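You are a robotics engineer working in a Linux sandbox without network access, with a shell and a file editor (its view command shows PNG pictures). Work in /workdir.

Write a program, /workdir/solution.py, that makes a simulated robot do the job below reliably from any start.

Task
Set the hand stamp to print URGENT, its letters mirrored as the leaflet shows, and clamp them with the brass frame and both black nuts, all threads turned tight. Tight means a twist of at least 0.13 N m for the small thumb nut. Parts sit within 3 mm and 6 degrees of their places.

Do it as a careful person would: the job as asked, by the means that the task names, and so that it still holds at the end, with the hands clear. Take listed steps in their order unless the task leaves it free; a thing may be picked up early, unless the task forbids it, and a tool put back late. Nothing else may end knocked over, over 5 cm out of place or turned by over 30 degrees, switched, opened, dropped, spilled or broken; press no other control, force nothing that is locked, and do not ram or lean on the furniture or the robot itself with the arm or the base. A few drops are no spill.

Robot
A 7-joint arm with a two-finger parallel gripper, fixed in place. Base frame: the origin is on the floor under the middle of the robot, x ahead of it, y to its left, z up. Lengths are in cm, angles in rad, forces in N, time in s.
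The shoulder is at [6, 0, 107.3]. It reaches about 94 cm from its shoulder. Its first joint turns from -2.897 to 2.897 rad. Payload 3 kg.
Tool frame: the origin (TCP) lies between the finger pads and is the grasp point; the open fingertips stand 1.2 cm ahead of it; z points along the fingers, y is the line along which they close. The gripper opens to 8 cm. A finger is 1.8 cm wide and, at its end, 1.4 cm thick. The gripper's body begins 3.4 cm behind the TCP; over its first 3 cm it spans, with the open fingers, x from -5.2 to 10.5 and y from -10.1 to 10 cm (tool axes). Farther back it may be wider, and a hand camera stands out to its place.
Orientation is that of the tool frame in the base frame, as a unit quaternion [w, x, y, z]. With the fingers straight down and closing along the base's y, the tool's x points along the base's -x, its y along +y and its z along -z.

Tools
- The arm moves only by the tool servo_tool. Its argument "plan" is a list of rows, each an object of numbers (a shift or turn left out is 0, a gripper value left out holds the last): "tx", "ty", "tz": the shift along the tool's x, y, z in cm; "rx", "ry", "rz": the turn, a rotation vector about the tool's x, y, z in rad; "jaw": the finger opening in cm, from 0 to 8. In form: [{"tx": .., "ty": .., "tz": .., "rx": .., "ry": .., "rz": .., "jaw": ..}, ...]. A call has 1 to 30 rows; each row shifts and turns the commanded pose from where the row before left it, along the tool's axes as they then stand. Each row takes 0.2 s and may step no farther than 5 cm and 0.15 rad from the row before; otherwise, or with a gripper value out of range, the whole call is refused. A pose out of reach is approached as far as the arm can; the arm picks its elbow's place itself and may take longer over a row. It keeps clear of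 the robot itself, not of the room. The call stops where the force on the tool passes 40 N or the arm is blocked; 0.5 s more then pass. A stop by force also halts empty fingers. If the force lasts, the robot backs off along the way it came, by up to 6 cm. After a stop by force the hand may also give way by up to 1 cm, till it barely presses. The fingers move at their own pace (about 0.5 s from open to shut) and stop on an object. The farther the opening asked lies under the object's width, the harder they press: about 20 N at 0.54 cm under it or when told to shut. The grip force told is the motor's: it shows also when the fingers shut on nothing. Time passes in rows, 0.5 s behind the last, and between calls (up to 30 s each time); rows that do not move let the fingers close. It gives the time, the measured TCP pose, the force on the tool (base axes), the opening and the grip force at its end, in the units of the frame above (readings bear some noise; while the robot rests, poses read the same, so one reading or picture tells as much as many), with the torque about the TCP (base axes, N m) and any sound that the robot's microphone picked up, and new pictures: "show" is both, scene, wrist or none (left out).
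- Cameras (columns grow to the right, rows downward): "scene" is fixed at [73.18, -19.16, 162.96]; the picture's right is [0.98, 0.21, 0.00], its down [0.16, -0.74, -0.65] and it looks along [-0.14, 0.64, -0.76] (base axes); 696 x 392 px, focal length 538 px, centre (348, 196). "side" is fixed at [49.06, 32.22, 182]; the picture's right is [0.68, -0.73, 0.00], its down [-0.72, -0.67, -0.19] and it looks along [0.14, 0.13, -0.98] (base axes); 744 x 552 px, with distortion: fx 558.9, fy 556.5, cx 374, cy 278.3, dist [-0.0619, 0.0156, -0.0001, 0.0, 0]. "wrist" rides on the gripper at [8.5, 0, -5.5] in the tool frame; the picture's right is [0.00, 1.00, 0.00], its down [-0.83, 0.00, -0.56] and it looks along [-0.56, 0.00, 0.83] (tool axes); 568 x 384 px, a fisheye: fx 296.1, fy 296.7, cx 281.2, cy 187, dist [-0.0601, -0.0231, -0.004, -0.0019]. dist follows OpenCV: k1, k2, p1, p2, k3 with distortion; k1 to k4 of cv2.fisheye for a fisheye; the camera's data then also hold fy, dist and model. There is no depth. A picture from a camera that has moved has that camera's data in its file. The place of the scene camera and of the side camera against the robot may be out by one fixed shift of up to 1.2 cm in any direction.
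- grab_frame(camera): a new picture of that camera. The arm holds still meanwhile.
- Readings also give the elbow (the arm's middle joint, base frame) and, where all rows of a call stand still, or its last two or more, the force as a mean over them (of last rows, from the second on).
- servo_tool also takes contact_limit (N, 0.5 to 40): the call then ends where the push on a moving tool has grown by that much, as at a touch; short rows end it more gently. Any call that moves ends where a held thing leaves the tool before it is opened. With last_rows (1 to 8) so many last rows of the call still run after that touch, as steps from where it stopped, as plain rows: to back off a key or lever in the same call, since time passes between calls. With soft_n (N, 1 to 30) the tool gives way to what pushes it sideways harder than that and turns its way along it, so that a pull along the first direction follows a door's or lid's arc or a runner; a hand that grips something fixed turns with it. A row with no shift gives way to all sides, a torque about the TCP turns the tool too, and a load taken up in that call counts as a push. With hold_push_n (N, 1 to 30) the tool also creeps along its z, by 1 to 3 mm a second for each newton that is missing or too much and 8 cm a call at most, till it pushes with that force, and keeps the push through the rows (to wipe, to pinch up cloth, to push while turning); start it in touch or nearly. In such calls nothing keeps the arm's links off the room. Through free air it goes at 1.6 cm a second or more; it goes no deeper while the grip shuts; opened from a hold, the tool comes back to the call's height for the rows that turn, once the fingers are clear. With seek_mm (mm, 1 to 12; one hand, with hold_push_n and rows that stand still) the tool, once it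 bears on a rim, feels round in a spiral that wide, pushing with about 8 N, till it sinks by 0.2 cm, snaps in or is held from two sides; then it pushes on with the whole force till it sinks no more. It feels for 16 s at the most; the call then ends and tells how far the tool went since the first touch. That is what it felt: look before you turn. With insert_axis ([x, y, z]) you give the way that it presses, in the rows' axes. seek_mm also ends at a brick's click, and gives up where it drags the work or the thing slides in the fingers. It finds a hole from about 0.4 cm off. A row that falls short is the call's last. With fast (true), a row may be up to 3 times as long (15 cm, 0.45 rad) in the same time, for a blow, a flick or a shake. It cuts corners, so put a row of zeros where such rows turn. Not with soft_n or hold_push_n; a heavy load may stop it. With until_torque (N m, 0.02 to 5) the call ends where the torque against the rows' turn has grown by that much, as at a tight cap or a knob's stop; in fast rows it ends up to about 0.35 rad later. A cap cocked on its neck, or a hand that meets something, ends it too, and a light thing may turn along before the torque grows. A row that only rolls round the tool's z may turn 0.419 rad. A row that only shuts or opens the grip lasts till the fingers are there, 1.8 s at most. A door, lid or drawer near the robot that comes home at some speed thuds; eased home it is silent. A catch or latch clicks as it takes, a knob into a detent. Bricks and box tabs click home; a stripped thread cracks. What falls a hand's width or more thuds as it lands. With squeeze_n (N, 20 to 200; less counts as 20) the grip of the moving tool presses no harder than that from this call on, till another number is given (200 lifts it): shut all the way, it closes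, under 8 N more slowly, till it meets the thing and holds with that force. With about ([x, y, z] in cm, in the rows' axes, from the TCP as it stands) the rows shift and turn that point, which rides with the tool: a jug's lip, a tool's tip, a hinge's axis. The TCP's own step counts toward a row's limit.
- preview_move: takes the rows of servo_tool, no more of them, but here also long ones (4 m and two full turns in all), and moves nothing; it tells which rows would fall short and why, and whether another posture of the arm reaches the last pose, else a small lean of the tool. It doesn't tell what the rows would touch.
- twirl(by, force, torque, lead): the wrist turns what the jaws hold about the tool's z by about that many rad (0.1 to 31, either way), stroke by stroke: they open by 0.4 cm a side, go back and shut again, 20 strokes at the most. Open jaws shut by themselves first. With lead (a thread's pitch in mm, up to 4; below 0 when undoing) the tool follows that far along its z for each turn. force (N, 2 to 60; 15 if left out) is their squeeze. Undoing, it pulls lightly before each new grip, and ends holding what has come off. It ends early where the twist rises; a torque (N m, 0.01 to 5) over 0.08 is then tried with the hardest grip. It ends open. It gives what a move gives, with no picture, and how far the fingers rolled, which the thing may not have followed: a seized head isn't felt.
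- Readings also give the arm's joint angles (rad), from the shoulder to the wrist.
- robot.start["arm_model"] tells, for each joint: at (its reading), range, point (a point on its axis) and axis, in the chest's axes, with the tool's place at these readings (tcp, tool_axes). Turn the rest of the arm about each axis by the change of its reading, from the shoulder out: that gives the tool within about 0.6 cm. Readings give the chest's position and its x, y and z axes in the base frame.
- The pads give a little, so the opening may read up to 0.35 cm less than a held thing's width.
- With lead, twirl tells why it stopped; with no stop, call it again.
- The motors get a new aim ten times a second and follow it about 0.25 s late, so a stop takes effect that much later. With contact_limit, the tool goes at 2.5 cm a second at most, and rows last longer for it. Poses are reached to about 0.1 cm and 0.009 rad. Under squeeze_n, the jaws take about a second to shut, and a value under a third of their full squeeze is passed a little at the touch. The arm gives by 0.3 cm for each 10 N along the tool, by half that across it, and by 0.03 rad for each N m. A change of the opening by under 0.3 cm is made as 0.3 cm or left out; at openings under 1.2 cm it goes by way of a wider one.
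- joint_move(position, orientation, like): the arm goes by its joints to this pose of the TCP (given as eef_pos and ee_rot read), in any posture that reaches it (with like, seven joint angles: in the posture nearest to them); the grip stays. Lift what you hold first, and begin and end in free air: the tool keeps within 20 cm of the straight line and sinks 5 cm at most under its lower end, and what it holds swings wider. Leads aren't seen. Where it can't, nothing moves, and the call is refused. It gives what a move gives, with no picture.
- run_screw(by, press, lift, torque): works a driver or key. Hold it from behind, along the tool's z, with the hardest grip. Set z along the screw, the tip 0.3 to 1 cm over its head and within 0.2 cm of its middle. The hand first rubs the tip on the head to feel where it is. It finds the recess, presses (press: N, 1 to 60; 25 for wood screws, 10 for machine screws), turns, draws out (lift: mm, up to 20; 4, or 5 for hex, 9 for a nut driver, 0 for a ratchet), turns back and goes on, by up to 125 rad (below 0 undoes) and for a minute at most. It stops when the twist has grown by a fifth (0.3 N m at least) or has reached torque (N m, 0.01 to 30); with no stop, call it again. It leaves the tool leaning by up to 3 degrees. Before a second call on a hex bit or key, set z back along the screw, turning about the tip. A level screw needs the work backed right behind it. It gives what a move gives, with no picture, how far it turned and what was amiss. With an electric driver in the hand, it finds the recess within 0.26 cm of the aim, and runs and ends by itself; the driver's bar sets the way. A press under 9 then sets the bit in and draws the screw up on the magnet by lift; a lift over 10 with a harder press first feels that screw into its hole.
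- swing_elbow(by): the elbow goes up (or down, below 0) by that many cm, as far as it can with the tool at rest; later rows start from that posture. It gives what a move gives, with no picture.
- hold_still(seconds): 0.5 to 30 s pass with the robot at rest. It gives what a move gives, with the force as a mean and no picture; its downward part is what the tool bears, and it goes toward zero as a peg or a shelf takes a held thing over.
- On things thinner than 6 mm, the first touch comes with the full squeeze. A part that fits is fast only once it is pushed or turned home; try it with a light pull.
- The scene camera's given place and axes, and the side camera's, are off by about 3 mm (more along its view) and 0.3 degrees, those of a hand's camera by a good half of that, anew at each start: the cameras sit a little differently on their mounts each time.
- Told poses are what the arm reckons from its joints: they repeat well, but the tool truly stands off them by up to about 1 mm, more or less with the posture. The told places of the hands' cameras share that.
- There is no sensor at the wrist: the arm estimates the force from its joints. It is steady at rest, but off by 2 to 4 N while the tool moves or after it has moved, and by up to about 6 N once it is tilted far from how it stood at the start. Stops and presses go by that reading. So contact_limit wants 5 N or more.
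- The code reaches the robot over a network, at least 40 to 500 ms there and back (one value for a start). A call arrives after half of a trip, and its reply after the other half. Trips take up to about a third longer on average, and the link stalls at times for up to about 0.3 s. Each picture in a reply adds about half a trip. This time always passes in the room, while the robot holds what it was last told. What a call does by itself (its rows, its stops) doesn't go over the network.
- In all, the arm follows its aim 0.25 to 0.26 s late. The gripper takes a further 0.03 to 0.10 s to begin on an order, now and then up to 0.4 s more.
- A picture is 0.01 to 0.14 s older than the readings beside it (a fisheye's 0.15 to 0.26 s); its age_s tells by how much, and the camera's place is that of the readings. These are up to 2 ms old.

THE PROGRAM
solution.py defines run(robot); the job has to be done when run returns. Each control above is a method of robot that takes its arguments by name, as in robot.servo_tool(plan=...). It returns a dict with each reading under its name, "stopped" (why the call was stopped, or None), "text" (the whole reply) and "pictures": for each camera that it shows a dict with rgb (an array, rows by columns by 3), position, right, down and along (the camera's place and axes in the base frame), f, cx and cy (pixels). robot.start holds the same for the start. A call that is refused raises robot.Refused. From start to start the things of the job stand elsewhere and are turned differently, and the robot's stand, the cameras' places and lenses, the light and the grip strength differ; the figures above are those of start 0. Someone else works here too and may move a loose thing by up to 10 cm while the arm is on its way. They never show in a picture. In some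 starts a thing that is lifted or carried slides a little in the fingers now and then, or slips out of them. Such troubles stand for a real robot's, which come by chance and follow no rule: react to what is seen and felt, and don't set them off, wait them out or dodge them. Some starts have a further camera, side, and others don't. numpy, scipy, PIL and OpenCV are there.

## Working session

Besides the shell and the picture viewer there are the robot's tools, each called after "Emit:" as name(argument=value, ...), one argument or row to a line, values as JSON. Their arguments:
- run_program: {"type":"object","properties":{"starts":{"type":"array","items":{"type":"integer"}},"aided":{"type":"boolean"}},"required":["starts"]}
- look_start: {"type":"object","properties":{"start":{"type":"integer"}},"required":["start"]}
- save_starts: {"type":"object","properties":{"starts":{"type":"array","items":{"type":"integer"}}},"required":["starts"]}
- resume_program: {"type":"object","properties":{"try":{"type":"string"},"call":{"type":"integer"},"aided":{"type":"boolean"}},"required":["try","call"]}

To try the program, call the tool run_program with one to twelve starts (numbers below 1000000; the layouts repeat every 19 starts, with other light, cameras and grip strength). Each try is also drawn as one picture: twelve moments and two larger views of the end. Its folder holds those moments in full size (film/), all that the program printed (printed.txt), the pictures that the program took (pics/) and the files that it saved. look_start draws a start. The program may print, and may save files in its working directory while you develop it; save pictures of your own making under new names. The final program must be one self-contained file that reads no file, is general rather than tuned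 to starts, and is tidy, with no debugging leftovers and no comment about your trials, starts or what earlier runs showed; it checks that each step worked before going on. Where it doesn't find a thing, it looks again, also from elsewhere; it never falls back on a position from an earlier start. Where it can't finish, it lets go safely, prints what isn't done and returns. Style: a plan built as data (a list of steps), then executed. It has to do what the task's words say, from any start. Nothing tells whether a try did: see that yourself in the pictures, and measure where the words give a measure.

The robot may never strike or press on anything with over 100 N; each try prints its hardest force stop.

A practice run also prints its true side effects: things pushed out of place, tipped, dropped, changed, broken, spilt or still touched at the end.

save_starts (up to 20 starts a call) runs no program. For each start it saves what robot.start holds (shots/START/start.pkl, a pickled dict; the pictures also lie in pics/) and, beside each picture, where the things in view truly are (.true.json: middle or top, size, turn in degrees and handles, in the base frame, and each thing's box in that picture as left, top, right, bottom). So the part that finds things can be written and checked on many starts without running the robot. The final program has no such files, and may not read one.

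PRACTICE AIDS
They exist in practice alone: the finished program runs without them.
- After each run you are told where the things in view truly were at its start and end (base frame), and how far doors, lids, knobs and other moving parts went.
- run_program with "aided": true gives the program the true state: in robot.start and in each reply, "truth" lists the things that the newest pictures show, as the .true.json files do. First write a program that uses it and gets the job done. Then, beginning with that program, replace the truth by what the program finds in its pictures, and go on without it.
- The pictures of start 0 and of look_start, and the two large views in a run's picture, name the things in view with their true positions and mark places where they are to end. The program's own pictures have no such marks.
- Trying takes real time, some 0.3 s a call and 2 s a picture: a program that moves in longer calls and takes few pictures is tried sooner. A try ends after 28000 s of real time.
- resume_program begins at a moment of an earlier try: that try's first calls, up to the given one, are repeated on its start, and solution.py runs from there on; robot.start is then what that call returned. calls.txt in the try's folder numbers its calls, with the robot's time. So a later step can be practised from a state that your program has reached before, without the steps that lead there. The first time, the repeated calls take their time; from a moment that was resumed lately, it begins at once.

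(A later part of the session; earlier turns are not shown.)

```bash
cd /workdir; cat src/70_job.py src/90_run.py
```

```text
# ---------------------------------------------------------------- the job

NUT_OPEN = 2.6
SOFTEST, HARDEST = (1.75,), (1.75, 0)   # grips on a nut, as the finger openings to ask for in turn
NUDGES = [(0, 0)] + [put(at(yaw=2.4 * k), (0, 0.065 * np.sqrt(k + 3), 0))[:2] for k in range(22)]     # a spiral
FREE_TURNS, THREAD_TURNS = 4.2, 6.3
# Ways to stroke a nut round; the leaning hand reaches farther. Each gives the lean, the fingertips' height over
# the frame, how far the fingers must stay from closing along the row (there one would catch on the end letter),
# the least useful stroke and the turn in one row (angles in degrees).
STROKES = ((0, 0.25, 50, 55, 22), (45, 0.35, 33, 25, 8.5), (55, 0.38, 29, 14, 8.5))
CLIMB = 0.045   # by how much a nut's corner spreads the pads
TIGHT = 0.13


class Job(Worker):
    """The steps of setting the stamp."""

    def calibrate(self):
        """Finds how the hand camera sits."""
        self.mount = find_mount(self.robot.start['pictures']['wrist'])
        for yaw in (0.0, 0.4, -0.8, 1.2):
            if self.mount is not None:
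                return
            self.move(self.arm.aim @ at(yaw=yaw), jaw=8)
            self.mount = find_mount(self.arm.picture())
        if self.mount is None:
            self.mount = MOUNT

    def find_stamp(self):
        """Looks for the holder from high above, beginning where the scene camera points."""
        camera = self.robot.start['pictures']['scene']
        place, along = np.array(camera['position']), np.array(camera['along'])
        ahead = bearing(place + along * (TABLE - place[2]) / along[2])
        for turn, reach in ((0, 62), (-20, 62), (20, 62), (40, 55), (-40, 55), (0, 70), (0, 48)):
            self.move(at(*SHOULDER[:2], TABLE + 30, ahead + turn * DEG) @ at(reach) @ DOWN)
            overview = self.look()
            if (holder := find_holder(overview, 0.5)) is None:
                continue
            self.bench = Bench(holder)
            self.bench.chart(overview)
            view = self.look_at(put(holder, (0, -2, 0)), 20, leans=(0, 20), yaws=(90, 0, 180, 270))
            # Only a close view of both its ends tells surely where the holder stands.
            if view and (holder := find_holder(view, 0.8)) is not None:
                self.bench = Bench(holder)
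                self.bench.chart(overview)
                self.bench.chart(view)
                self.bench.scan(view)
                return
        raise Trouble('the holder is not to be seen')

    def find_parts(self):
        for place in NEAR_PLACES:
            self.survey(self.bench.on_table(*place)[:3, 3])

    def refit_holder(self, view, spread=(0.2, 0.2, 0, 0, 0, 0.01), reaches=(6, 3, 2, 2)):
        """Follows the holder, which has some play in its stand; tells whether it was seen."""
        carried = self.part.kind.boxes(self.arm.pose @ self.held) if self.part else []
        view = view.behind(self.bench.boxes(self.bench.parts) + carried)
        T, share = fit([HOLDER_FACE], self.bench.holder, [view], spread, reaches)
        if share > 0.5:
            for part in self.bench.fitted():
                part.pose = T @ self.bench.local(part.pose)
            self.bench.holder = T
        return share > 0.5

    def follow_holder(self, view):
        if not self.refit_holder(view) and not self.refit_holder(view, (1, 1, 0, 0, 0, 0.1), (10, 5, 3, 2)):
            raise Trouble('the holder is not at its place')

    def on_holder(self, P):
        return self.bench.holder @ P

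    def find_placed(self, kind, home, view, heights):
        """A list with the pose, in the holder's frame, of a part that was let go at its home; empty if unseen."""
        view = view.behind(self.bench.boxes(self.bench.parts) if kind is not NUT else [])
        spread = (0.3, 0.15, 0.3, 0.03, 0.03, 0.03) if kind is not NUT else (0.1, 0.1, 0.3, 0, 0, 0)
        fits = [fit(kind.outlines, self.on_holder(raised(home, z)), [view], spread, (10, 5, 3, 2)) for z in heights]
        T, share = max(fits, key=lambda f: f[1])
        return [self.bench.local(T)] if share > kind.least_share else []

    def confirm(self, part, home, heights):
        """Checks that a part that was let go sits at its home; it is first looked for at these heights over it."""
        def seated(P):
            miss = inv(home) @ P
            off = miss[2, 3] if caught else abs(miss[2, 3])
            return off < 0.29 and abs(miss[1, 3]) < 0.3 and tilt_of(miss) < 7 * DEG

        # The hand feels better than the camera sees whether the thread has caught a nut at the stud's tip.
        caught = part.kind is NUT and self.bench.local(part.pose)[2, 3] > home[2, 3] - 0.27
        point = self.on_holder(home)[:3, 3]
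        found = self.find_placed(part.kind, home, self.look(), heights)
        if not any(map(seated, found)) and (view := self.look_at(point, 15, leans=(0, -15, 20))):
            found += self.find_placed(part.kind, home, view, heights)
        if not found:
            self.bench.leads[part.kind] = point
            raise Trouble(f'the {part.kind.name} is not at its place')
        P = found[-1]
        part.fitted = seated(P)
        part.upside_down = part.kind is NUT and not caught and not part.fitted and P[2, 3] < home[2, 3]
        part.pose = self.on_holder(level(P, FRAME_THICKNESS) if part.upside_down else P)
        self.bench.parts.append(part)
        if part.upside_down:
            raise Trouble('the nut slides down its stud, so it is upside down')
        if not part.fitted:
            raise Trouble(f'the {part.kind.name} has not dropped into place')

    def hover(self, P, home):
        """Carries the held part to a pose by the holder, from which it can go on to its home; returns a view."""
        onward = [self.on_holder(raised(home, z)) @ inv(self.held) for z in (2.6, 1)]
        self.travel(self.on_holder(P) @ inv(self.held), then=onward)
        view = self.look()
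        self.check_held(view)
        return view

    def sink(self, start, depth, enough, low_end=(0, 0, 0), step=0.12):
        """Lowers the held part from a pose on the holder; where it meets an edge, it is tried a little aside."""
        for x, y in NUDGES:
            self.place(self.on_holder(at(x, y) @ start), step=0.5)
            self.lower(depth, step)
            if put(self.bench.local(self.arm.pose @ self.held), low_end)[2] < put(start, low_end)[2] - enough:
                return
            self.move(raised(self.arm.aim, depth), step=0.5)
            self.check_held(self.look())
        raise Trouble(f'the {self.part.kind.name} does not go into its place')

    def set_letter(self, letter):
        """Closes up the row with the next block and sets that block in behind it."""
        home = home_of(letter)
        final = at(-0.05 if letter == WORD[-1] else -0.25) @ home
        above = at(z=CHANNEL_DEPTH + 0.3)
        self.fetch(KINDS[letter], self.on_holder(home))
        self.follow_holder(self.hover(home @ at(-0.6, 0, HOVER), home))
        if letter != WORD[0]:
            self.move(self.on_holder(home @ above @ at(-0.6)) @ inv(self.held), contact_limit=10)
            self.arm.move(self.on_holder(home @ above @ at(0.06)) @ inv(self.held), step=0.12)
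        depth = 1.05 if self.grip.across else 0.08
        self.sink(final @ above, depth, depth - 0.32)
        self.arm.jaws(self.grip.width + 0.3)    # barely open, the pads keep a dropping block from tipping
        self.confirm(self.release(), final, (0, 0.8))

    def set_frame(self):
        """Lays the frame over the letters and studs."""
        self.fetch(FRAME, self.bench.holder)
        self.follow_holder(self.hover(at(0, -5, 2.6), np.eye(4)))
        self.move(self.on_holder(at(0, 0, 2.6)) @ inv(self.held), step=1.5)
        self.check_held(self.look())
        if self.grip.across:
            self.sink(at(z=1.9), 1.45, 0.95)
        else:
            # A finger reaches into the window, so that end stays up while the other goes over its stud.
            end = -np.sign(self.grip.tool[0, 3]) * CHANNEL_END
            tilted = at(end, 0, 1.75) @ pose(turn=(0, np.sign(end) * 5.5 * DEG, 0)) @ at(-end)
            self.sink(tilted, 0.85, 0.53, (end, 0, 0))
        self.confirm(self.release(3.2), np.eye(4), (0, 1.2))

    def follow_frame(self, view):
        """Follows the holder by the frame that covers it."""
        carried = NUT.boxes(self.arm.pose @ self.held) if self.part else []
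        view = view.behind(self.bench.boxes(part for part in self.bench.parts if part.kind is not FRAME) + carried)
        T, share = fit(FRAME.outlines, self.bench.holder, [view], (0.15, 0.15, 0, 0, 0, 0.008), (6, 3, 2, 2))
        if share > FRAME.least_share:
            self.bench.holder = T

    def set_nut(self, side):
        """Sets a nut on the tip of a stud, unless one that left the hand over it has landed there."""
        home = at(side * STUD_X, 0, NUT_LEVELS[1])
        lead = self.bench.leads.get(NUT)
        if lead is not None and np.linalg.norm(lead - self.on_holder(home)[:3, 3]) < 3:
            with contextlib.suppress(Trouble):
                return self.confirm(Part(NUT, self.on_holder(home)), home, (0,))
        self.fetch(NUT, self.on_holder(home))
        self.follow_frame(self.hover(raised(home, 1.9), home))
        self.sink(raised(home, 0.55), 1.15, 0.36, step=0.08)
        self.confirm(self.release(2), home, (0, -0.45))

    def stroke_for(self, side):
        """The tool poses, a row apart, of the longest clockwise stroke round a stud that there is room for."""
        yaws = np.arange(300, -61, -1)
        straddled = [part for part in self.bench.fitted() if part.kind in (FRAME, NUT)]
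        for lean, tips, barred, least, row in STROKES:
            def tool(yaw):
                return self.on_holder(pinch((side * STUD_X, 0, FRAME_THICKNESS + tips + 0.75), 0.75, yaw, lean))

            def free(yaw):
                T = tool(yaw)
                wound_up = abs(twist_of(T) - yaw_of(self.bench.holder) - yaw * DEG) > 1
                return (abs(yaw % 180 - 90) >= barred and not wound_up and within_reach(raised(T, 2))
                        and self.bench.allows(T, NUT_OPEN, straddled, 0.02))

            longest = max((list(run) for ok, run in itertools.groupby(yaws, free) if ok), key=len, default=[0])
            span = longest[0] - longest[-1]
            if span >= least:
                return [tool(yaw) for yaw in np.linspace(longest[0], longest[-1], int(np.ceil(span / row)) + 1)]
        raise Trouble('the hand has no room to turn the nut')

    def turn(self, steps):
        if not self.arm.follow(steps):
            raise Trouble(self.arm.reply['stopped'] or 'a stroke was out of reach')

    def straddle(self, side):
        """Brings the open fingers down round a nut; returns their stroke, at whose end they then stand."""
        stroke = self.stroke_for(side)
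        # The open fingers pass the end letter only where they close across the holder.
        entry = int(np.argmax([abs(self.bench.local(T)[1, 1]) for T in stroke]))
        self.travel(raised(stroke[entry], 2), jaw=NUT_OPEN + 0.3)
        before = self.bench.holder
        self.follow_frame(self.look())
        stroke = [self.bench.holder @ inv(before) @ T for T in stroke]
        self.move(stroke[entry], contact_limit=10)
        self.turn([NUT_OPEN, *stroke[entry:]])
        return self.centred(stroke)

    def centred(self, stroke):
        """Shuts the fingers on the nut for a moment and shifts their stroke to where that draws the hand."""
        self.arm.jaws(*SOFTEST)
        drawn = np.clip((inv(stroke[-1]) @ self.arm.pose)[1, 3], -0.3, 0.3) * stroke[-1][:3, 1]
        self.arm.jaws(NUT_OPEN)
        return [at(*drawn) @ T for T in stroke]

    def wind(self, nut, stroke, turns, shut=SOFTEST):
        """Repeats a stroke for so many turns; the open fingers begin and end at its end."""
        cycle = [*stroke[::-1], stroke[0], *shut, *stroke[1:], stroke[-1], NUT_OPEN]
        each = (twist_of(stroke[0]) - twist_of(stroke[-1])) / (2 * np.pi)
        for _ in range(int(np.ceil(turns / abs(each)))):
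            self.turn(cycle)
            self.arm.take_up_drift()
            nut.turns += each

    def twist_borne(self, stroke, shut):
        """The twist that the nut bears along a stroke, or None if it follows the fingers.

        A nut that stands still spreads the pads as they climb over one of its corners. The twist
        is what the reading drops by when the fingers open there, with the arm at rest."""
        steps = [T for A, B in zip(stroke, stroke[1:]) for T in between(A, B, turn=0.11)][-12:]
        self.turn([*steps[::-1], steps[0], *shut])
        gaps, borne = [], None
        while borne is None and len(steps) > 1:
            steps.pop(0)
            self.turn(steps[:1])
            gaps.append(self.arm.gap)
            if np.ptp(gaps) > CLIMB / 2 and (gaps[-1] > gaps[-2] or len(steps) == 1):
                twist = self.arm.reply['ft_torque'][2]
                self.arm.jaws(NUT_OPEN)
                twist -= self.arm.reply['ft_torque'][2]
                if np.ptp(gaps) > CLIMB or abs(twist) > TIGHT / 2:
                    borne = twist
                else:
                    self.arm.jaws(*shut)
        self.turn([NUT_OPEN, *steps])
        return borne

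    def nut_on(self, side):
        nuts = [part for part in self.bench.fitted() if part.kind is NUT]
        return next((nut for nut in nuts if side * self.bench.local(nut.pose)[0, 3] > 0), None)

    def run_down(self, side):
        """Spins the nut most of the way down its stud."""
        if not self.nut_on(side):
            self.set_nut(side)
        nut = self.nut_on(side)
        if nut.turns < FREE_TURNS:
            self.wind(nut, self.straddle(side), FREE_TURNS - nut.turns)
            self.move(raised(self.arm.aim, 2), step=0.9)

    def stands_high(self, side):
        """Lifts the fingers off a nut and looks whether it is still up on its stud."""
        self.move(raised(self.arm.aim, 2), step=0.9)
        found = self.find_placed(NUT, at(side * STUD_X, 0, FRAME_THICKNESS), self.look(), (0, 0.4))
        return any(P[2, 3] > FRAME_THICKNESS + 0.3 for P in found)

    def seat(self, side, stroke):
        """Turns the nut till it stands still; if it then turns back freely, it has only jammed and is backed off."""
        nut = self.nut_on(side)
        self.wind(nut, stroke, THREAD_TURNS - nut.turns)
        while self.twist_borne(stroke, HARDEST) is None:
            if nut.turns > 2 * THREAD_TURNS:
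                nut.fitted, nut.turns = not self.stands_high(side), 0.0
                raise Trouble('the nut turns on without getting tight')
            self.wind(nut, stroke, 0.1)
        self.wind(nut, stroke, 0.3, HARDEST)
        nut.turns = THREAD_TURNS
        self.turn(stroke[::-1])
        # Even the softest grip may undo a nut that clamps, so this test is not repeated for ever.
        nut.seated = nut.backed_off == 2 or self.twist_borne(stroke[::-1], SOFTEST) is not None
        if not nut.seated:
            nut.backed_off += 1
            self.wind(nut, stroke[::-1], 1.6)
        self.turn(stroke)
        if not nut.seated:
            raise Trouble('the nut turns back too freely')

    def tighten_nut(self, side):
        """Turns the nut home and then, in the hardest grip, tight."""
        self.run_down(side)
        nut = self.nut_on(side)
        stroke = self.straddle(side)
        if not nut.seated:
            self.seat(side, stroke)
        for _ in range(8):
            self.wind(nut, stroke, 0.1, HARDEST)
            if (twist := self.twist_borne(stroke, HARDEST)) is not None:
                nut.twists += (twist,)
            if len(nut.twists) >= 3 and nut.twist > TIGHT:
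                break
        print(f'The nut stands still in the hardest grip and bears {nut.twist:.2f} N m.')
        if self.stands_high(side):
            nut.seated, nut.twists = False, ()
            raise Trouble('the nut stands too high')
        nut.pose = self.on_holder(at(side * STUD_X, 0, FRAME_THICKNESS))

    def check_tight(self):
        """Gives more strokes to a nut that has not borne the twist asked for."""
        for side in (-1, 1):
            if not self.nut_on(side) or self.nut_on(side).twist < TIGHT:
                self.tighten_nut(side)
            if self.nut_on(side).twist < TIGHT:
                raise Trouble('a nut has borne too little twist')

    def inspect(self):
        """Checks from above that every part is still at its place."""
        def seen(kind, home):
            fits = (fit(kind.outlines, self.on_holder(at(x) @ home), [view], kind.spread) for x in (0, -0.3, 0.3))
            found = (self.bench.local(T) for T, share in fits if share > kind.least_share)
            return any(apart(level(P, 0), level(home, 0)) < 0.6 for P in found)

        unseen = [(KINDS[letter], home_of(letter)) for letter in WORD] + [(FRAME, np.eye(4))]
        unseen += [(NUT, at(side * STUD_X, 0, FRAME_THICKNESS)) for side in (-1, 1)]
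        for x in (0, STUD_X, -STUD_X):
            if unseen and (view := self.look_at(self.on_holder(at(x))[:3, 3], 17)):
                unseen = [entry for entry in unseen if not seen(*entry)]
        if unseen:
            raise Trouble(f'the {unseen[0][0].name} is not seen at its place')

    def withdraw(self):
        """Leaves the hand open and well above the bench."""
        if self.part:
            self.arm.move(raised(self.arm.aim, TABLE - self.arm.aim[2, 3]), step=0.3, contact_limit=8)
            self.release()
        self.arm.move(raised(self.arm.aim, max(0, TABLE + 20 - self.arm.aim[2, 3])))


# ---------------------------------------------------------------- the plan

PLAN = [
    ('calibrate the hand camera', Job.calibrate),
    ('find the stamp', Job.find_stamp),
    ('find the parts', Job.find_parts),
    *[(f'set the letter {letter}', Job.set_letter, letter) for letter in WORD],
    ('lay on the brass frame', Job.set_frame),
    ('set on the left nut', Job.set_nut, -1),
    ('run the left nut down', Job.run_down, -1),
    ('tighten the left nut', Job.tighten_nut, -1),
    ('set on the right nut', Job.set_nut, 1),
    ('run the right nut down', Job.run_down, 1),
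    ('tighten the right nut', Job.tighten_nut, 1),
    ('make sure that both nuts are tight', Job.check_tight),
    ('inspect the stamp', Job.inspect),
]
ATTEMPTS = 8


def attempt(job, name, action, *arguments):
    """Runs an action once; tells whether it went well."""
    try:
        action(job, *arguments)
        return True
    except (Trouble, job.robot.Refused) as trouble:
        print(f'{name}: {trouble}')
        return False


def carry_out(job, name, action, *arguments):
    for _ in range(ATTEMPTS):
        if attempt(job, name, action, *arguments):
            return True
        if not any(attempt(job, 'let go', Job.let_go) for _ in range(3)):
            break
    return False


def run(robot):
    job = Job(robot)
    left = list(PLAN)
    while left and carry_out(job, *left[0]):
        left.pop(0)
    attempt(job, 'withdraw', Job.withdraw)
    if left:
        print('Not done: ' + ', '.join(step[0] for step in left))
    else:
        print('The stamp is set to URGENT and clamped.')
```

```bash
cd /workdir; cat src/50_bench.py
```

```text
# ---------------------------------------------------------------- the bench

CELL = 0.4
HAND_SKIN = np.vstack([box.skin(3) for box in HAND + STALK])
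STAND_SKIN = np.vstack([box.skin(0.5) for box in STAND])


def leaflet_box(foot, width=LEAFLET_WIDTH):
    """The leaflet with the room behind it, from the middle of its foot."""
    return Box((-width / 2, width / 2), (0, 10), (-5, LEAFLET_HEIGHT), foot @ pose(turn=(-LEAFLET_LEAN, 0, 0)))


class Bench:
    """What the pictures have shown of the table and the things on it."""

    def __init__(self, holder):
        self.holder = holder
        self.parts = []
        self.map_frame = holder @ at(0, -6, -HOLDER_HEIGHT)
        self.cells = grid(self.map_frame, 46, 32, CELL)
        self.wood, self.paper = np.zeros((2, *self.cells.shape[:2]))
        self.leaflet = leaflet_box(holder @ at(0, 4, -HOLDER_HEIGHT), 70)
        self.clutter = np.zeros((0, 3))
        self.leads = {}         # where a part of a kind was glimpsed or last held
        self.heading = 0.0      # of the part that was last set down

    def local(self, T):
        return inv(self.holder) @ T

    def on_table(self, x, y):
        return self.holder @ at(x, y, -HOLDER_HEIGHT)

    def boxes(self, parts):
        return [box for part in parts for box in part.kind.boxes(part.pose)]

    def loose(self, kind):
        return [part for part in self.parts if not part.fitted and kind in (part.kind, part.kind.upright)]

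    def fitted(self):
        return [part for part in self.parts if part.fitted]

    def forget(self, part):
        self.parts = [other for other in self.parts if other is not part]

    def past_stand(self, view):
        return view.behind([box.moved(self.holder) for box in STAND] + self.boxes(self.fitted()))

    def chart(self, view):
        """Adds what a view shows of bare wood, clutter and the leaflet."""
        view = self.past_stand(view)
        seen = np.linalg.norm(self.cells - view.place, axis=-1) < 2.2 * (view.place[2] - TABLE)
        seen &= view.sees(self.cells)
        x, y, _ = np.moveaxis(put(inv(self.holder), self.cells), 2, 0)
        front = seen & (np.abs(x) < 24) & (np.abs(y + 14) < 14)
        if front.sum() < 500:
            return
        wood, red = (ndimage.uniform_filter(view.sample(tone, view.project(self.cells)), 2) for tone in ('wood', 'red'))
        wood, red = wood - np.median(wood[front]), red - np.median(red[front])
        self.wood += seen & (np.abs(wood) < 14) & (np.abs(red) < 9)
        self.paper += seen & (wood < -22)
        unknown = ndimage.binary_opening(self.wood == 0, np.ones((6, 6))) & (np.abs(x) > 15) & (y > -29) & (y < 4)
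        self.clutter = self.cells[::2, ::2][unknown[::2, ::2]] + (0, 0, 6.5)
        self.place_leaflet((np.abs(x) < 22) & (y > 2))

    def place_leaflet(self, allowed):
        """Looks for the line where the leaflet's paper meets the wood."""
        evidence = (self.paper - self.wood) / np.maximum(self.paper + self.wood, 1)
        best = 0.35
        for yaw in np.arange(-30, 31, 1.5) * DEG:
            x, y, _ = np.moveaxis(grid(at(yaw=-yaw), 24, 14, CELL), 2, 0)
            strip = (np.abs(x) < LEAFLET_WIDTH / 2 + 2) & (np.abs(y) < 1.6)
            paper = strip & (np.abs(x) < LEAFLET_WIDTH / 2) & (y > 0)
            kernel = (2.0 * paper - strip) / strip.sum()
            score = allowed * cv2.filter2D(evidence, -1, kernel, borderType=cv2.BORDER_CONSTANT)
            if score.max() > best:
                best = score.max()
                self.leaflet = leaflet_box(at(*self.cells.reshape(-1, 3)[score.argmax()], yaw_of(self.map_frame) + yaw))

    def scan(self, view, with_frame=True):
        """Notes the loose parts that a view shows on the table."""
        view = self.past_stand(view).behind([self.leaflet])
        for kind, T in [*find_letters(view), *find_nuts(view), *(find_frame(view) if with_frame else ())]:
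            distance = np.linalg.norm(view.place - T[:3, 3])
            known = [part for part in self.loose(kind) if kind is not NUT or apart(part.pose, T) < 1.5]
            if not is_whole(view, kind, T):
                self.leads[kind] = T[:3, 3]
            elif not known:
                self.parts.append(Part(kind, T, seen_from=distance))
                if kind is FRAME and T[2, 3] > TABLE + 0.6 * REST_HEIGHT and not self.loose(FRAME_REST):
                    self.parts.append(Part(FRAME_REST, level(T, TABLE)))
            elif distance < known[0].seen_from or apart(known[0].pose, T) > 0.8:
                known[0].kind, known[0].pose, known[0].seen_from = kind, T, distance

    def scan_holder(self, view, kind):
        """Notes a part of a kind that lies astray on the holder."""
        for floor in (self.holder, raised(self.holder, 1.4)):
            found = (find_frame(view, floor[2, 3]) if kind is FRAME else
                     find_nuts(view, floor[2, 3], (1, 1, 1, 0, 0, 0)) if kind is NUT else
                     find_leaning(view, kind, floor))
            for _, T in found:
                over_holder = (np.abs(self.local(T)[:3, 3]) < (10, 2.6, 2.5)).all()
                known = any(apart(T, part.pose) < 1 for part in self.parts if kind is not FRAME)
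                if over_holder and not known and is_whole(view, kind, T):
                    if kind is NUT:
                        T = level(T, min(self.holder[2, 3] + np.array(NUT_LEVELS), key=lambda z: abs(z - T[2, 3])))
                    self.parts.append(Part(kind, T))
                    return

    def past_all(self, view, skip=()):
        """A view without the places that the known things cover."""
        boxes = self.boxes(part for part in self.parts if part not in skip and part.kind is not FRAME_REST)
        return self.past_stand(view).behind([self.leaflet] + [box.grown(0.15) for box in boxes])

    def strangers(self, view, kind):
        """Points of the table where an unknown thing lies that looks somewhat like a fallen part of a kind."""
        view, points = self.past_all(view), self.cells + (0, 0, 1.1)
        near = np.linalg.norm(points - view.place, axis=-1) < 1.7 * (view.place[2] - TABLE)
        near &= ndimage.binary_closing(self.wood > 0, np.ones((10, 10)))
        like = np.zeros(near.shape)
        like[near] = likeness(view, kind, points[near])
        blobs = [blob for blob in patches(ndimage.uniform_filter(like, 3) > 0.6, 3) if len(blob) < 90]
        matches = [match_fallen(view, fallen_kinds(kind), self.cells[blob[:, 1], blob[:, 0]].mean(0), STENCIL_YAWS[::3])
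                   for blob in sorted(blobs, key=len, reverse=True)[:12]]
        points = [T[:3, 3] for score, _, T in sorted(matches, key=lambda match: -match[0]) if score > 0.5]
        return [point for point in points if not self.in_clutter(point)]

    def in_clutter(self, point):
        """Whether more of the table is covered about a point than a small part would cover."""
        about = np.linalg.norm((self.cells - point)[..., :2], axis=-1) < 4
        beside_stand = abs(put(inv(self.holder), point)[0]) > 15
        return beside_stand and (self.wood[about] == 0).sum() * CELL ** 2 > 12

    def scan_fallen(self, view, kind, point):
        """Notes a part of a kind that has fallen over at a point; a nut's top is taken to face as it was set down."""
        yaws = self.heading + STENCIL_YAWS[:30] - np.pi / 2 if kind is NUT else STENCIL_YAWS
        score, lying, T = match_fallen(self.past_all(view), fallen_kinds(kind), point, yaws)
        if score > (0.85 if kind is NUT else 0.68):
            self.parts.append(Part(lying, T, seen_from=np.inf))

    def obstacles(self, skip=()):
        return np.vstack([put(self.holder, STAND_SKIN)]
                         + [put(part.pose, part.kind.skin) for part in self.parts if part not in skip])

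    def clearance(self, T, gap, points, cargo=()):
        """How far the hand at a pose, with what it carries, stays from the points, the leaflet and the table."""
        skin = put(T, HAND_SKIN)
        least = min(self.leaflet.distance(skin).min() - 0.7, skin[:, 2].min() - TABLE - 0.3)
        points = (points - T[:3, 3]) @ T[:3, :3]
        for box in HAND + STALK + fingers(gap) + list(cargo):
            near = points[(np.abs(points - box.T[:3, 3]) < np.abs(box.T[:3, :3]) @ box.half + 1.5).all(1)]
            least = min(least, box.distance(near).min(initial=1.5))
        return least

    def allows(self, T, gap, skip=(), margin=0.25):
        return within_reach(T) and self.clearance(T, gap, self.obstacles(skip)) > margin

    def overhang(self, T):
        """A price for the hand's reaching over clutter of unknown height."""
        points = put(inv(T), self.clutter)
        return min(3.0, 0.15 * sum((box.distance(points) < 0.7).sum() for box in HAND + STALK))

    def is_free(self, kind, T, skip, margin=2.5):
        """Whether a part at this pose would stand on bare wood, with room round it."""
        x, y, _ = put(inv(self.map_frame) @ T, kind.skin[::7]).T
        bare = ndimage.distance_transform_edt(self.wood > 0) * CELL
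        room = ndimage.map_coordinates(bare, [y / CELL + len(bare) // 2, x / CELL + bare.shape[1] // 2], order=0)
        return room.min() > margin - 1 and kind.distance(T, self.obstacles(skip)) > margin

    def ways(self, A, B, gap, cargo):
        """Clear ways from one tool pose to another, the lowest first."""
        points = np.vstack([self.obstacles(), self.clutter])

        def forward(T, depth):
            """The pose drawn in front of the holder."""
            return self.holder @ at(y=min(0, -depth - self.local(T)[1, 3])) @ self.local(T)

        def clear(P, Q):
            upright = np.allclose(P[:2], Q[:2], atol=1e-6) and np.allclose(P[:3, :3], Q[:3, :3], atol=1e-6)
            return upright or all(stretch(T) < 71 and self.clearance(T, gap, points, cargo) > 0.3
                                  for T in between(P, Q, 1.5, 0.15))

        for height, depth in itertools.product((6, 8, 11, 15, 20, 26), (-20, 9, 17, 25)):
            ends = [raised(T, max(0, TABLE + height - T[2, 3])) for T in (A, B)]
            inner = [forward(T, depth) for T in ends]
            if cargo and depth > 0:
                inner[1:] = [raised(inner[1], TABLE + height - inner[1][2, 3]), inner[1]]
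            elif cargo and abs(ends[1][2, 3] - ends[0][2, 3]) > 3:
                continue
            way = [A]
            for T in (ends[0], *inner, ends[1], B):
                if not np.allclose(T, way[-1], atol=0.02):
                    way.append(T)
            if all(clear(P, Q) for P, Q in zip(way, way[1:])):
                yield way[1:] or [B]
```

```bash
cd /workdir; cat /tmp/i.py; cat runs/090_start417/calls.txt | awk '{print substr($0,1,170)}' | grep -n "" | sed -n '150,330p'
```

```text
from dev import *
import json
from PIL import Image
def vw(p):
    j=json.load(open(p+'.json')); j['rgb']=np.array(Image.open(p+'.png').convert('RGB'))
    E=np.eye(4); E[:3,:3]=Rotation.from_matrix(np.array([j['right'],j['down'],j['along']]).T).as_matrix(); E[:3,3]=j['position']
    return View(j,E)
ims=[]
for n in (520,523,526):
    v=vw(f'runs/083_start305/pics/{n}_wrist')
    H=at(58.7,46.7,82.2,-45*DEG)
    H,s=fit(FRAME.outlines,H,[v],(1,1,0,0,0,0.05),(10,6,3,2,2))
    o=[]
    for l in WORD:
        k=KINDS[l]; T,sh=fit(k.outlines,H@home_of(l),[v],k.spread); o.append((l,round(float(sh),2),(inv(H@home_of(l))@T)[:2,3].round(2).tolist()))
    print(n,round(s,2),o)
    ims.append(ortho(v,raised(H,1.6),10,2.5,0.02))
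save('a',np.vstack(ims))
for n in (520,523):
    v=vw(f'runs/083_start305/pics/{n}_wrist')
    H=at(58.7,46.7,82.2,-45*DEG)
    H=fit(KINDS['G'].outlines,H@home_of('G'),[v],FLAT,(8,5,3,2))[0]@inv(home_of('G'))
    for R in ((5,3,2,2),(8,5,3,2,2),(10,6,3,2,2)):
        print(n,R,[(dx,dy,''.join(l for l in WORD if fit(KINDS[l].outlines,H@at(dx,dy)@home_of(l),[v],FLAT,R)[1]<0.6)) for dx in (-0.4,-0.3,0.2,0.3,0.4,0.5) for dy in (0,0.2)])
150:150 250.8 s servo_tool
151:151 251.7 s servo_tool
152:152 253.6 s servo_tool
153:153 254.5 s servo_tool
154:154 255.9 s servo_tool
155:155 256.9 s servo_tool
156:156 258.0 s servo_tool
157:157 259.1 s servo_tool
158:158 262.5 s servo_tool
159:159 264.0 s servo_tool
160:160 265.6 s servo_tool
161:161 266.5 s servo_tool
162:162 267.2 s preview_move
163:163 273.8 s servo_tool
164:164 274.7 s servo_tool
165:165 277.0 s servo_tool
166:166 278.7 s servo_tool
167:167 279.5 s servo_tool
168:168 281.1 s servo_tool
169:169 281.3 s preview_move
170:170 286.8 s servo_tool
171:171 287.6 s servo_tool
172:172 289.2 s servo_tool
173:173 290.2 s servo_tool
174:174 291.3 s servo_tool
175:175 292.4 s servo_tool
176:176 294.9 s servo_tool
177:177 296.3 s servo_tool
178:178 297.2 s servo_tool
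179:179 298.6 s servo_tool
180:180 299.6 s servo_tool
181:181 300.7 s servo_tool
182:182 301.7 s servo_tool
183:183 304.6 s servo_tool
184:184 306.1 s servo_tool
185:185 307.0 s servo_tool
186:186 308.4 s servo_tool
187:187 311.1 s servo_tool
188:188 312.5 s servo_tool
189:189 313.4 s servo_tool
190:190 314.8 s servo_tool
191:191 315.8 s servo_tool
192:192 318.3 s servo_tool
193:193 319.8 s servo_tool
194:194 320.6 s servo_tool
195:195 322.0 s servo_tool
196:196 323.0 s servo_tool
197:197 324.1 s servo_tool
198:198 325.2 s servo_tool
199:199 327.7 s servo_tool
200:200 329.2 s servo_tool
201:201 330.1 s servo_tool
202:202 331.4 s servo_tool
203:203 332.5 s servo_tool
204:204 333.6 s servo_tool
205:205 334.6 s servo_tool
206:206 337.2 s servo_tool
207:207 338.7 s servo_tool
208:208 339.7 s servo_tool
209:209 341.0 s servo_tool
210:210 342.1 s servo_tool
211:211 343.2 s servo_tool
212:212 345.9 s servo_tool
213:213 347.4 s servo_tool
214:214 348.2 s servo_tool
215:215 349.6 s servo_tool
216:216 350.6 s servo_tool
217:217 351.7 s servo_tool
218:218 352.7 s servo_tool
219:219 355.4 s servo_tool
220:220 356.9 s servo_tool
221:221 357.7 s servo_tool
222:222 359.1 s servo_tool
223:223 360.1 s servo_tool
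224:224 362.8 s servo_tool
225:225 364.3 s servo_tool
226:226 365.1 s servo_tool
227:227 366.5 s servo_tool
228:228 367.5 s servo_tool
229:229 368.6 s servo_tool
230:230 369.7 s servo_tool
231:231 372.4 s servo_tool
232:232 373.9 s servo_tool
233:233 374.8 s servo_tool
234:234 376.2 s servo_tool
235:235 377.2 s servo_tool
236:236 378.3 s servo_tool
237:237 379.4 s servo_tool
238:238 382.0 s servo_tool
239:239 383.4 s servo_tool
240:240 384.9 s servo_tool
241:241 385.8 s servo_tool
242:242 386.0 s preview_move
243:243 387.5 s servo_tool
244:244 388.4 s servo_tool
245:245 389.6 s servo_tool
246:246 390.4 s servo_tool
247:247 390.7 s preview_move
248:248 391.8 s servo_tool
249:249 392.6 s servo_tool
250:250 393.3 s preview_move
251:251 400.0 s servo_tool
252:252 400.8 s servo_tool
253:253 403.2 s servo_tool
254:254 404.6 s servo_tool
255:255 405.5 s servo_tool
256:256 407.0 s servo_tool
257:257 407.3 s preview_move
258:258 411.5 s servo_tool
259:259 412.4 s servo_tool
260:260 413.9 s servo_tool
261:261 416.1 s servo_tool
262:262 417.6 s servo_tool
263:263 418.5 s servo_tool
264:264 420.2 s servo_tool
265:265 421.3 s servo_tool
266:266 422.4 s servo_tool
267:267 423.4 s servo_tool
268:268 425.4 s servo_tool
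269:269 426.8 s servo_tool
270:270 427.7 s servo_tool
271:271 429.2 s servo_tool
272:272 430.3 s servo_tool
273:273 431.4 s servo_tool
274:274 432.4 s servo_tool
275:275 434.8 s servo_tool
276:276 436.2 s servo_tool
277:277 437.1 s servo_tool
278:278 438.6 s servo_tool
279:279 439.7 s servo_tool
280:280 440.8 s servo_tool
281:281 441.9 s servo_tool
282:282 444.1 s servo_tool
283:283 445.5 s servo_tool
284:284 446.4 s servo_tool
285:285 447.9 s servo_tool
286:286 450.1 s servo_tool
287:287 451.5 s servo_tool
288:288 452.4 s servo_tool
289:289 454.0 s servo_tool
290:290 455.0 s servo_tool
291:291 456.1 s servo_tool
292:292 457.1 s servo_tool
293:293 459.4 s servo_tool
294:294 460.8 s servo_tool
295:295 461.6 s servo_tool
296:296 463.2 s servo_tool
297:297 464.3 s servo_tool
298:298 465.4 s servo_tool
299:299 466.4 s servo_tool
300:300 468.8 s servo_tool
301:301 470.2 s servo_tool
302:302 471.1 s servo_tool
303:303 472.7 s servo_tool
304:304 473.8 s servo_tool
305:305 474.8 s servo_tool
306:306 475.9 s servo_tool
307:307 478.1 s servo_tool
308:308 479.6 s servo_tool
309:309 480.5 s servo_tool
310:310 482.1 s servo_tool
311:311 484.4 s servo_tool
312:312 485.9 s servo_tool
313:313 486.7 s servo_tool
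314:314 488.2 s servo_tool
315:315 489.3 s servo_tool
316:316 490.3 s servo_tool
317:317 491.4 s servo_tool
318:318 493.9 s servo_tool
319:319 495.3 s servo_tool
320:320 496.2 s servo_tool
321:321 497.8 s servo_tool
322:322 499.9 s servo_tool
323:323 501.3 s servo_tool
324:324 502.2 s servo_tool
325:325 503.7 s servo_tool
326:326 504.8 s servo_tool
327:327 505.9 s servo_tool
328:328 506.9 s servo_tool
329:329 509.2 s servo_tool
330:330 510.7 s servo_tool
```

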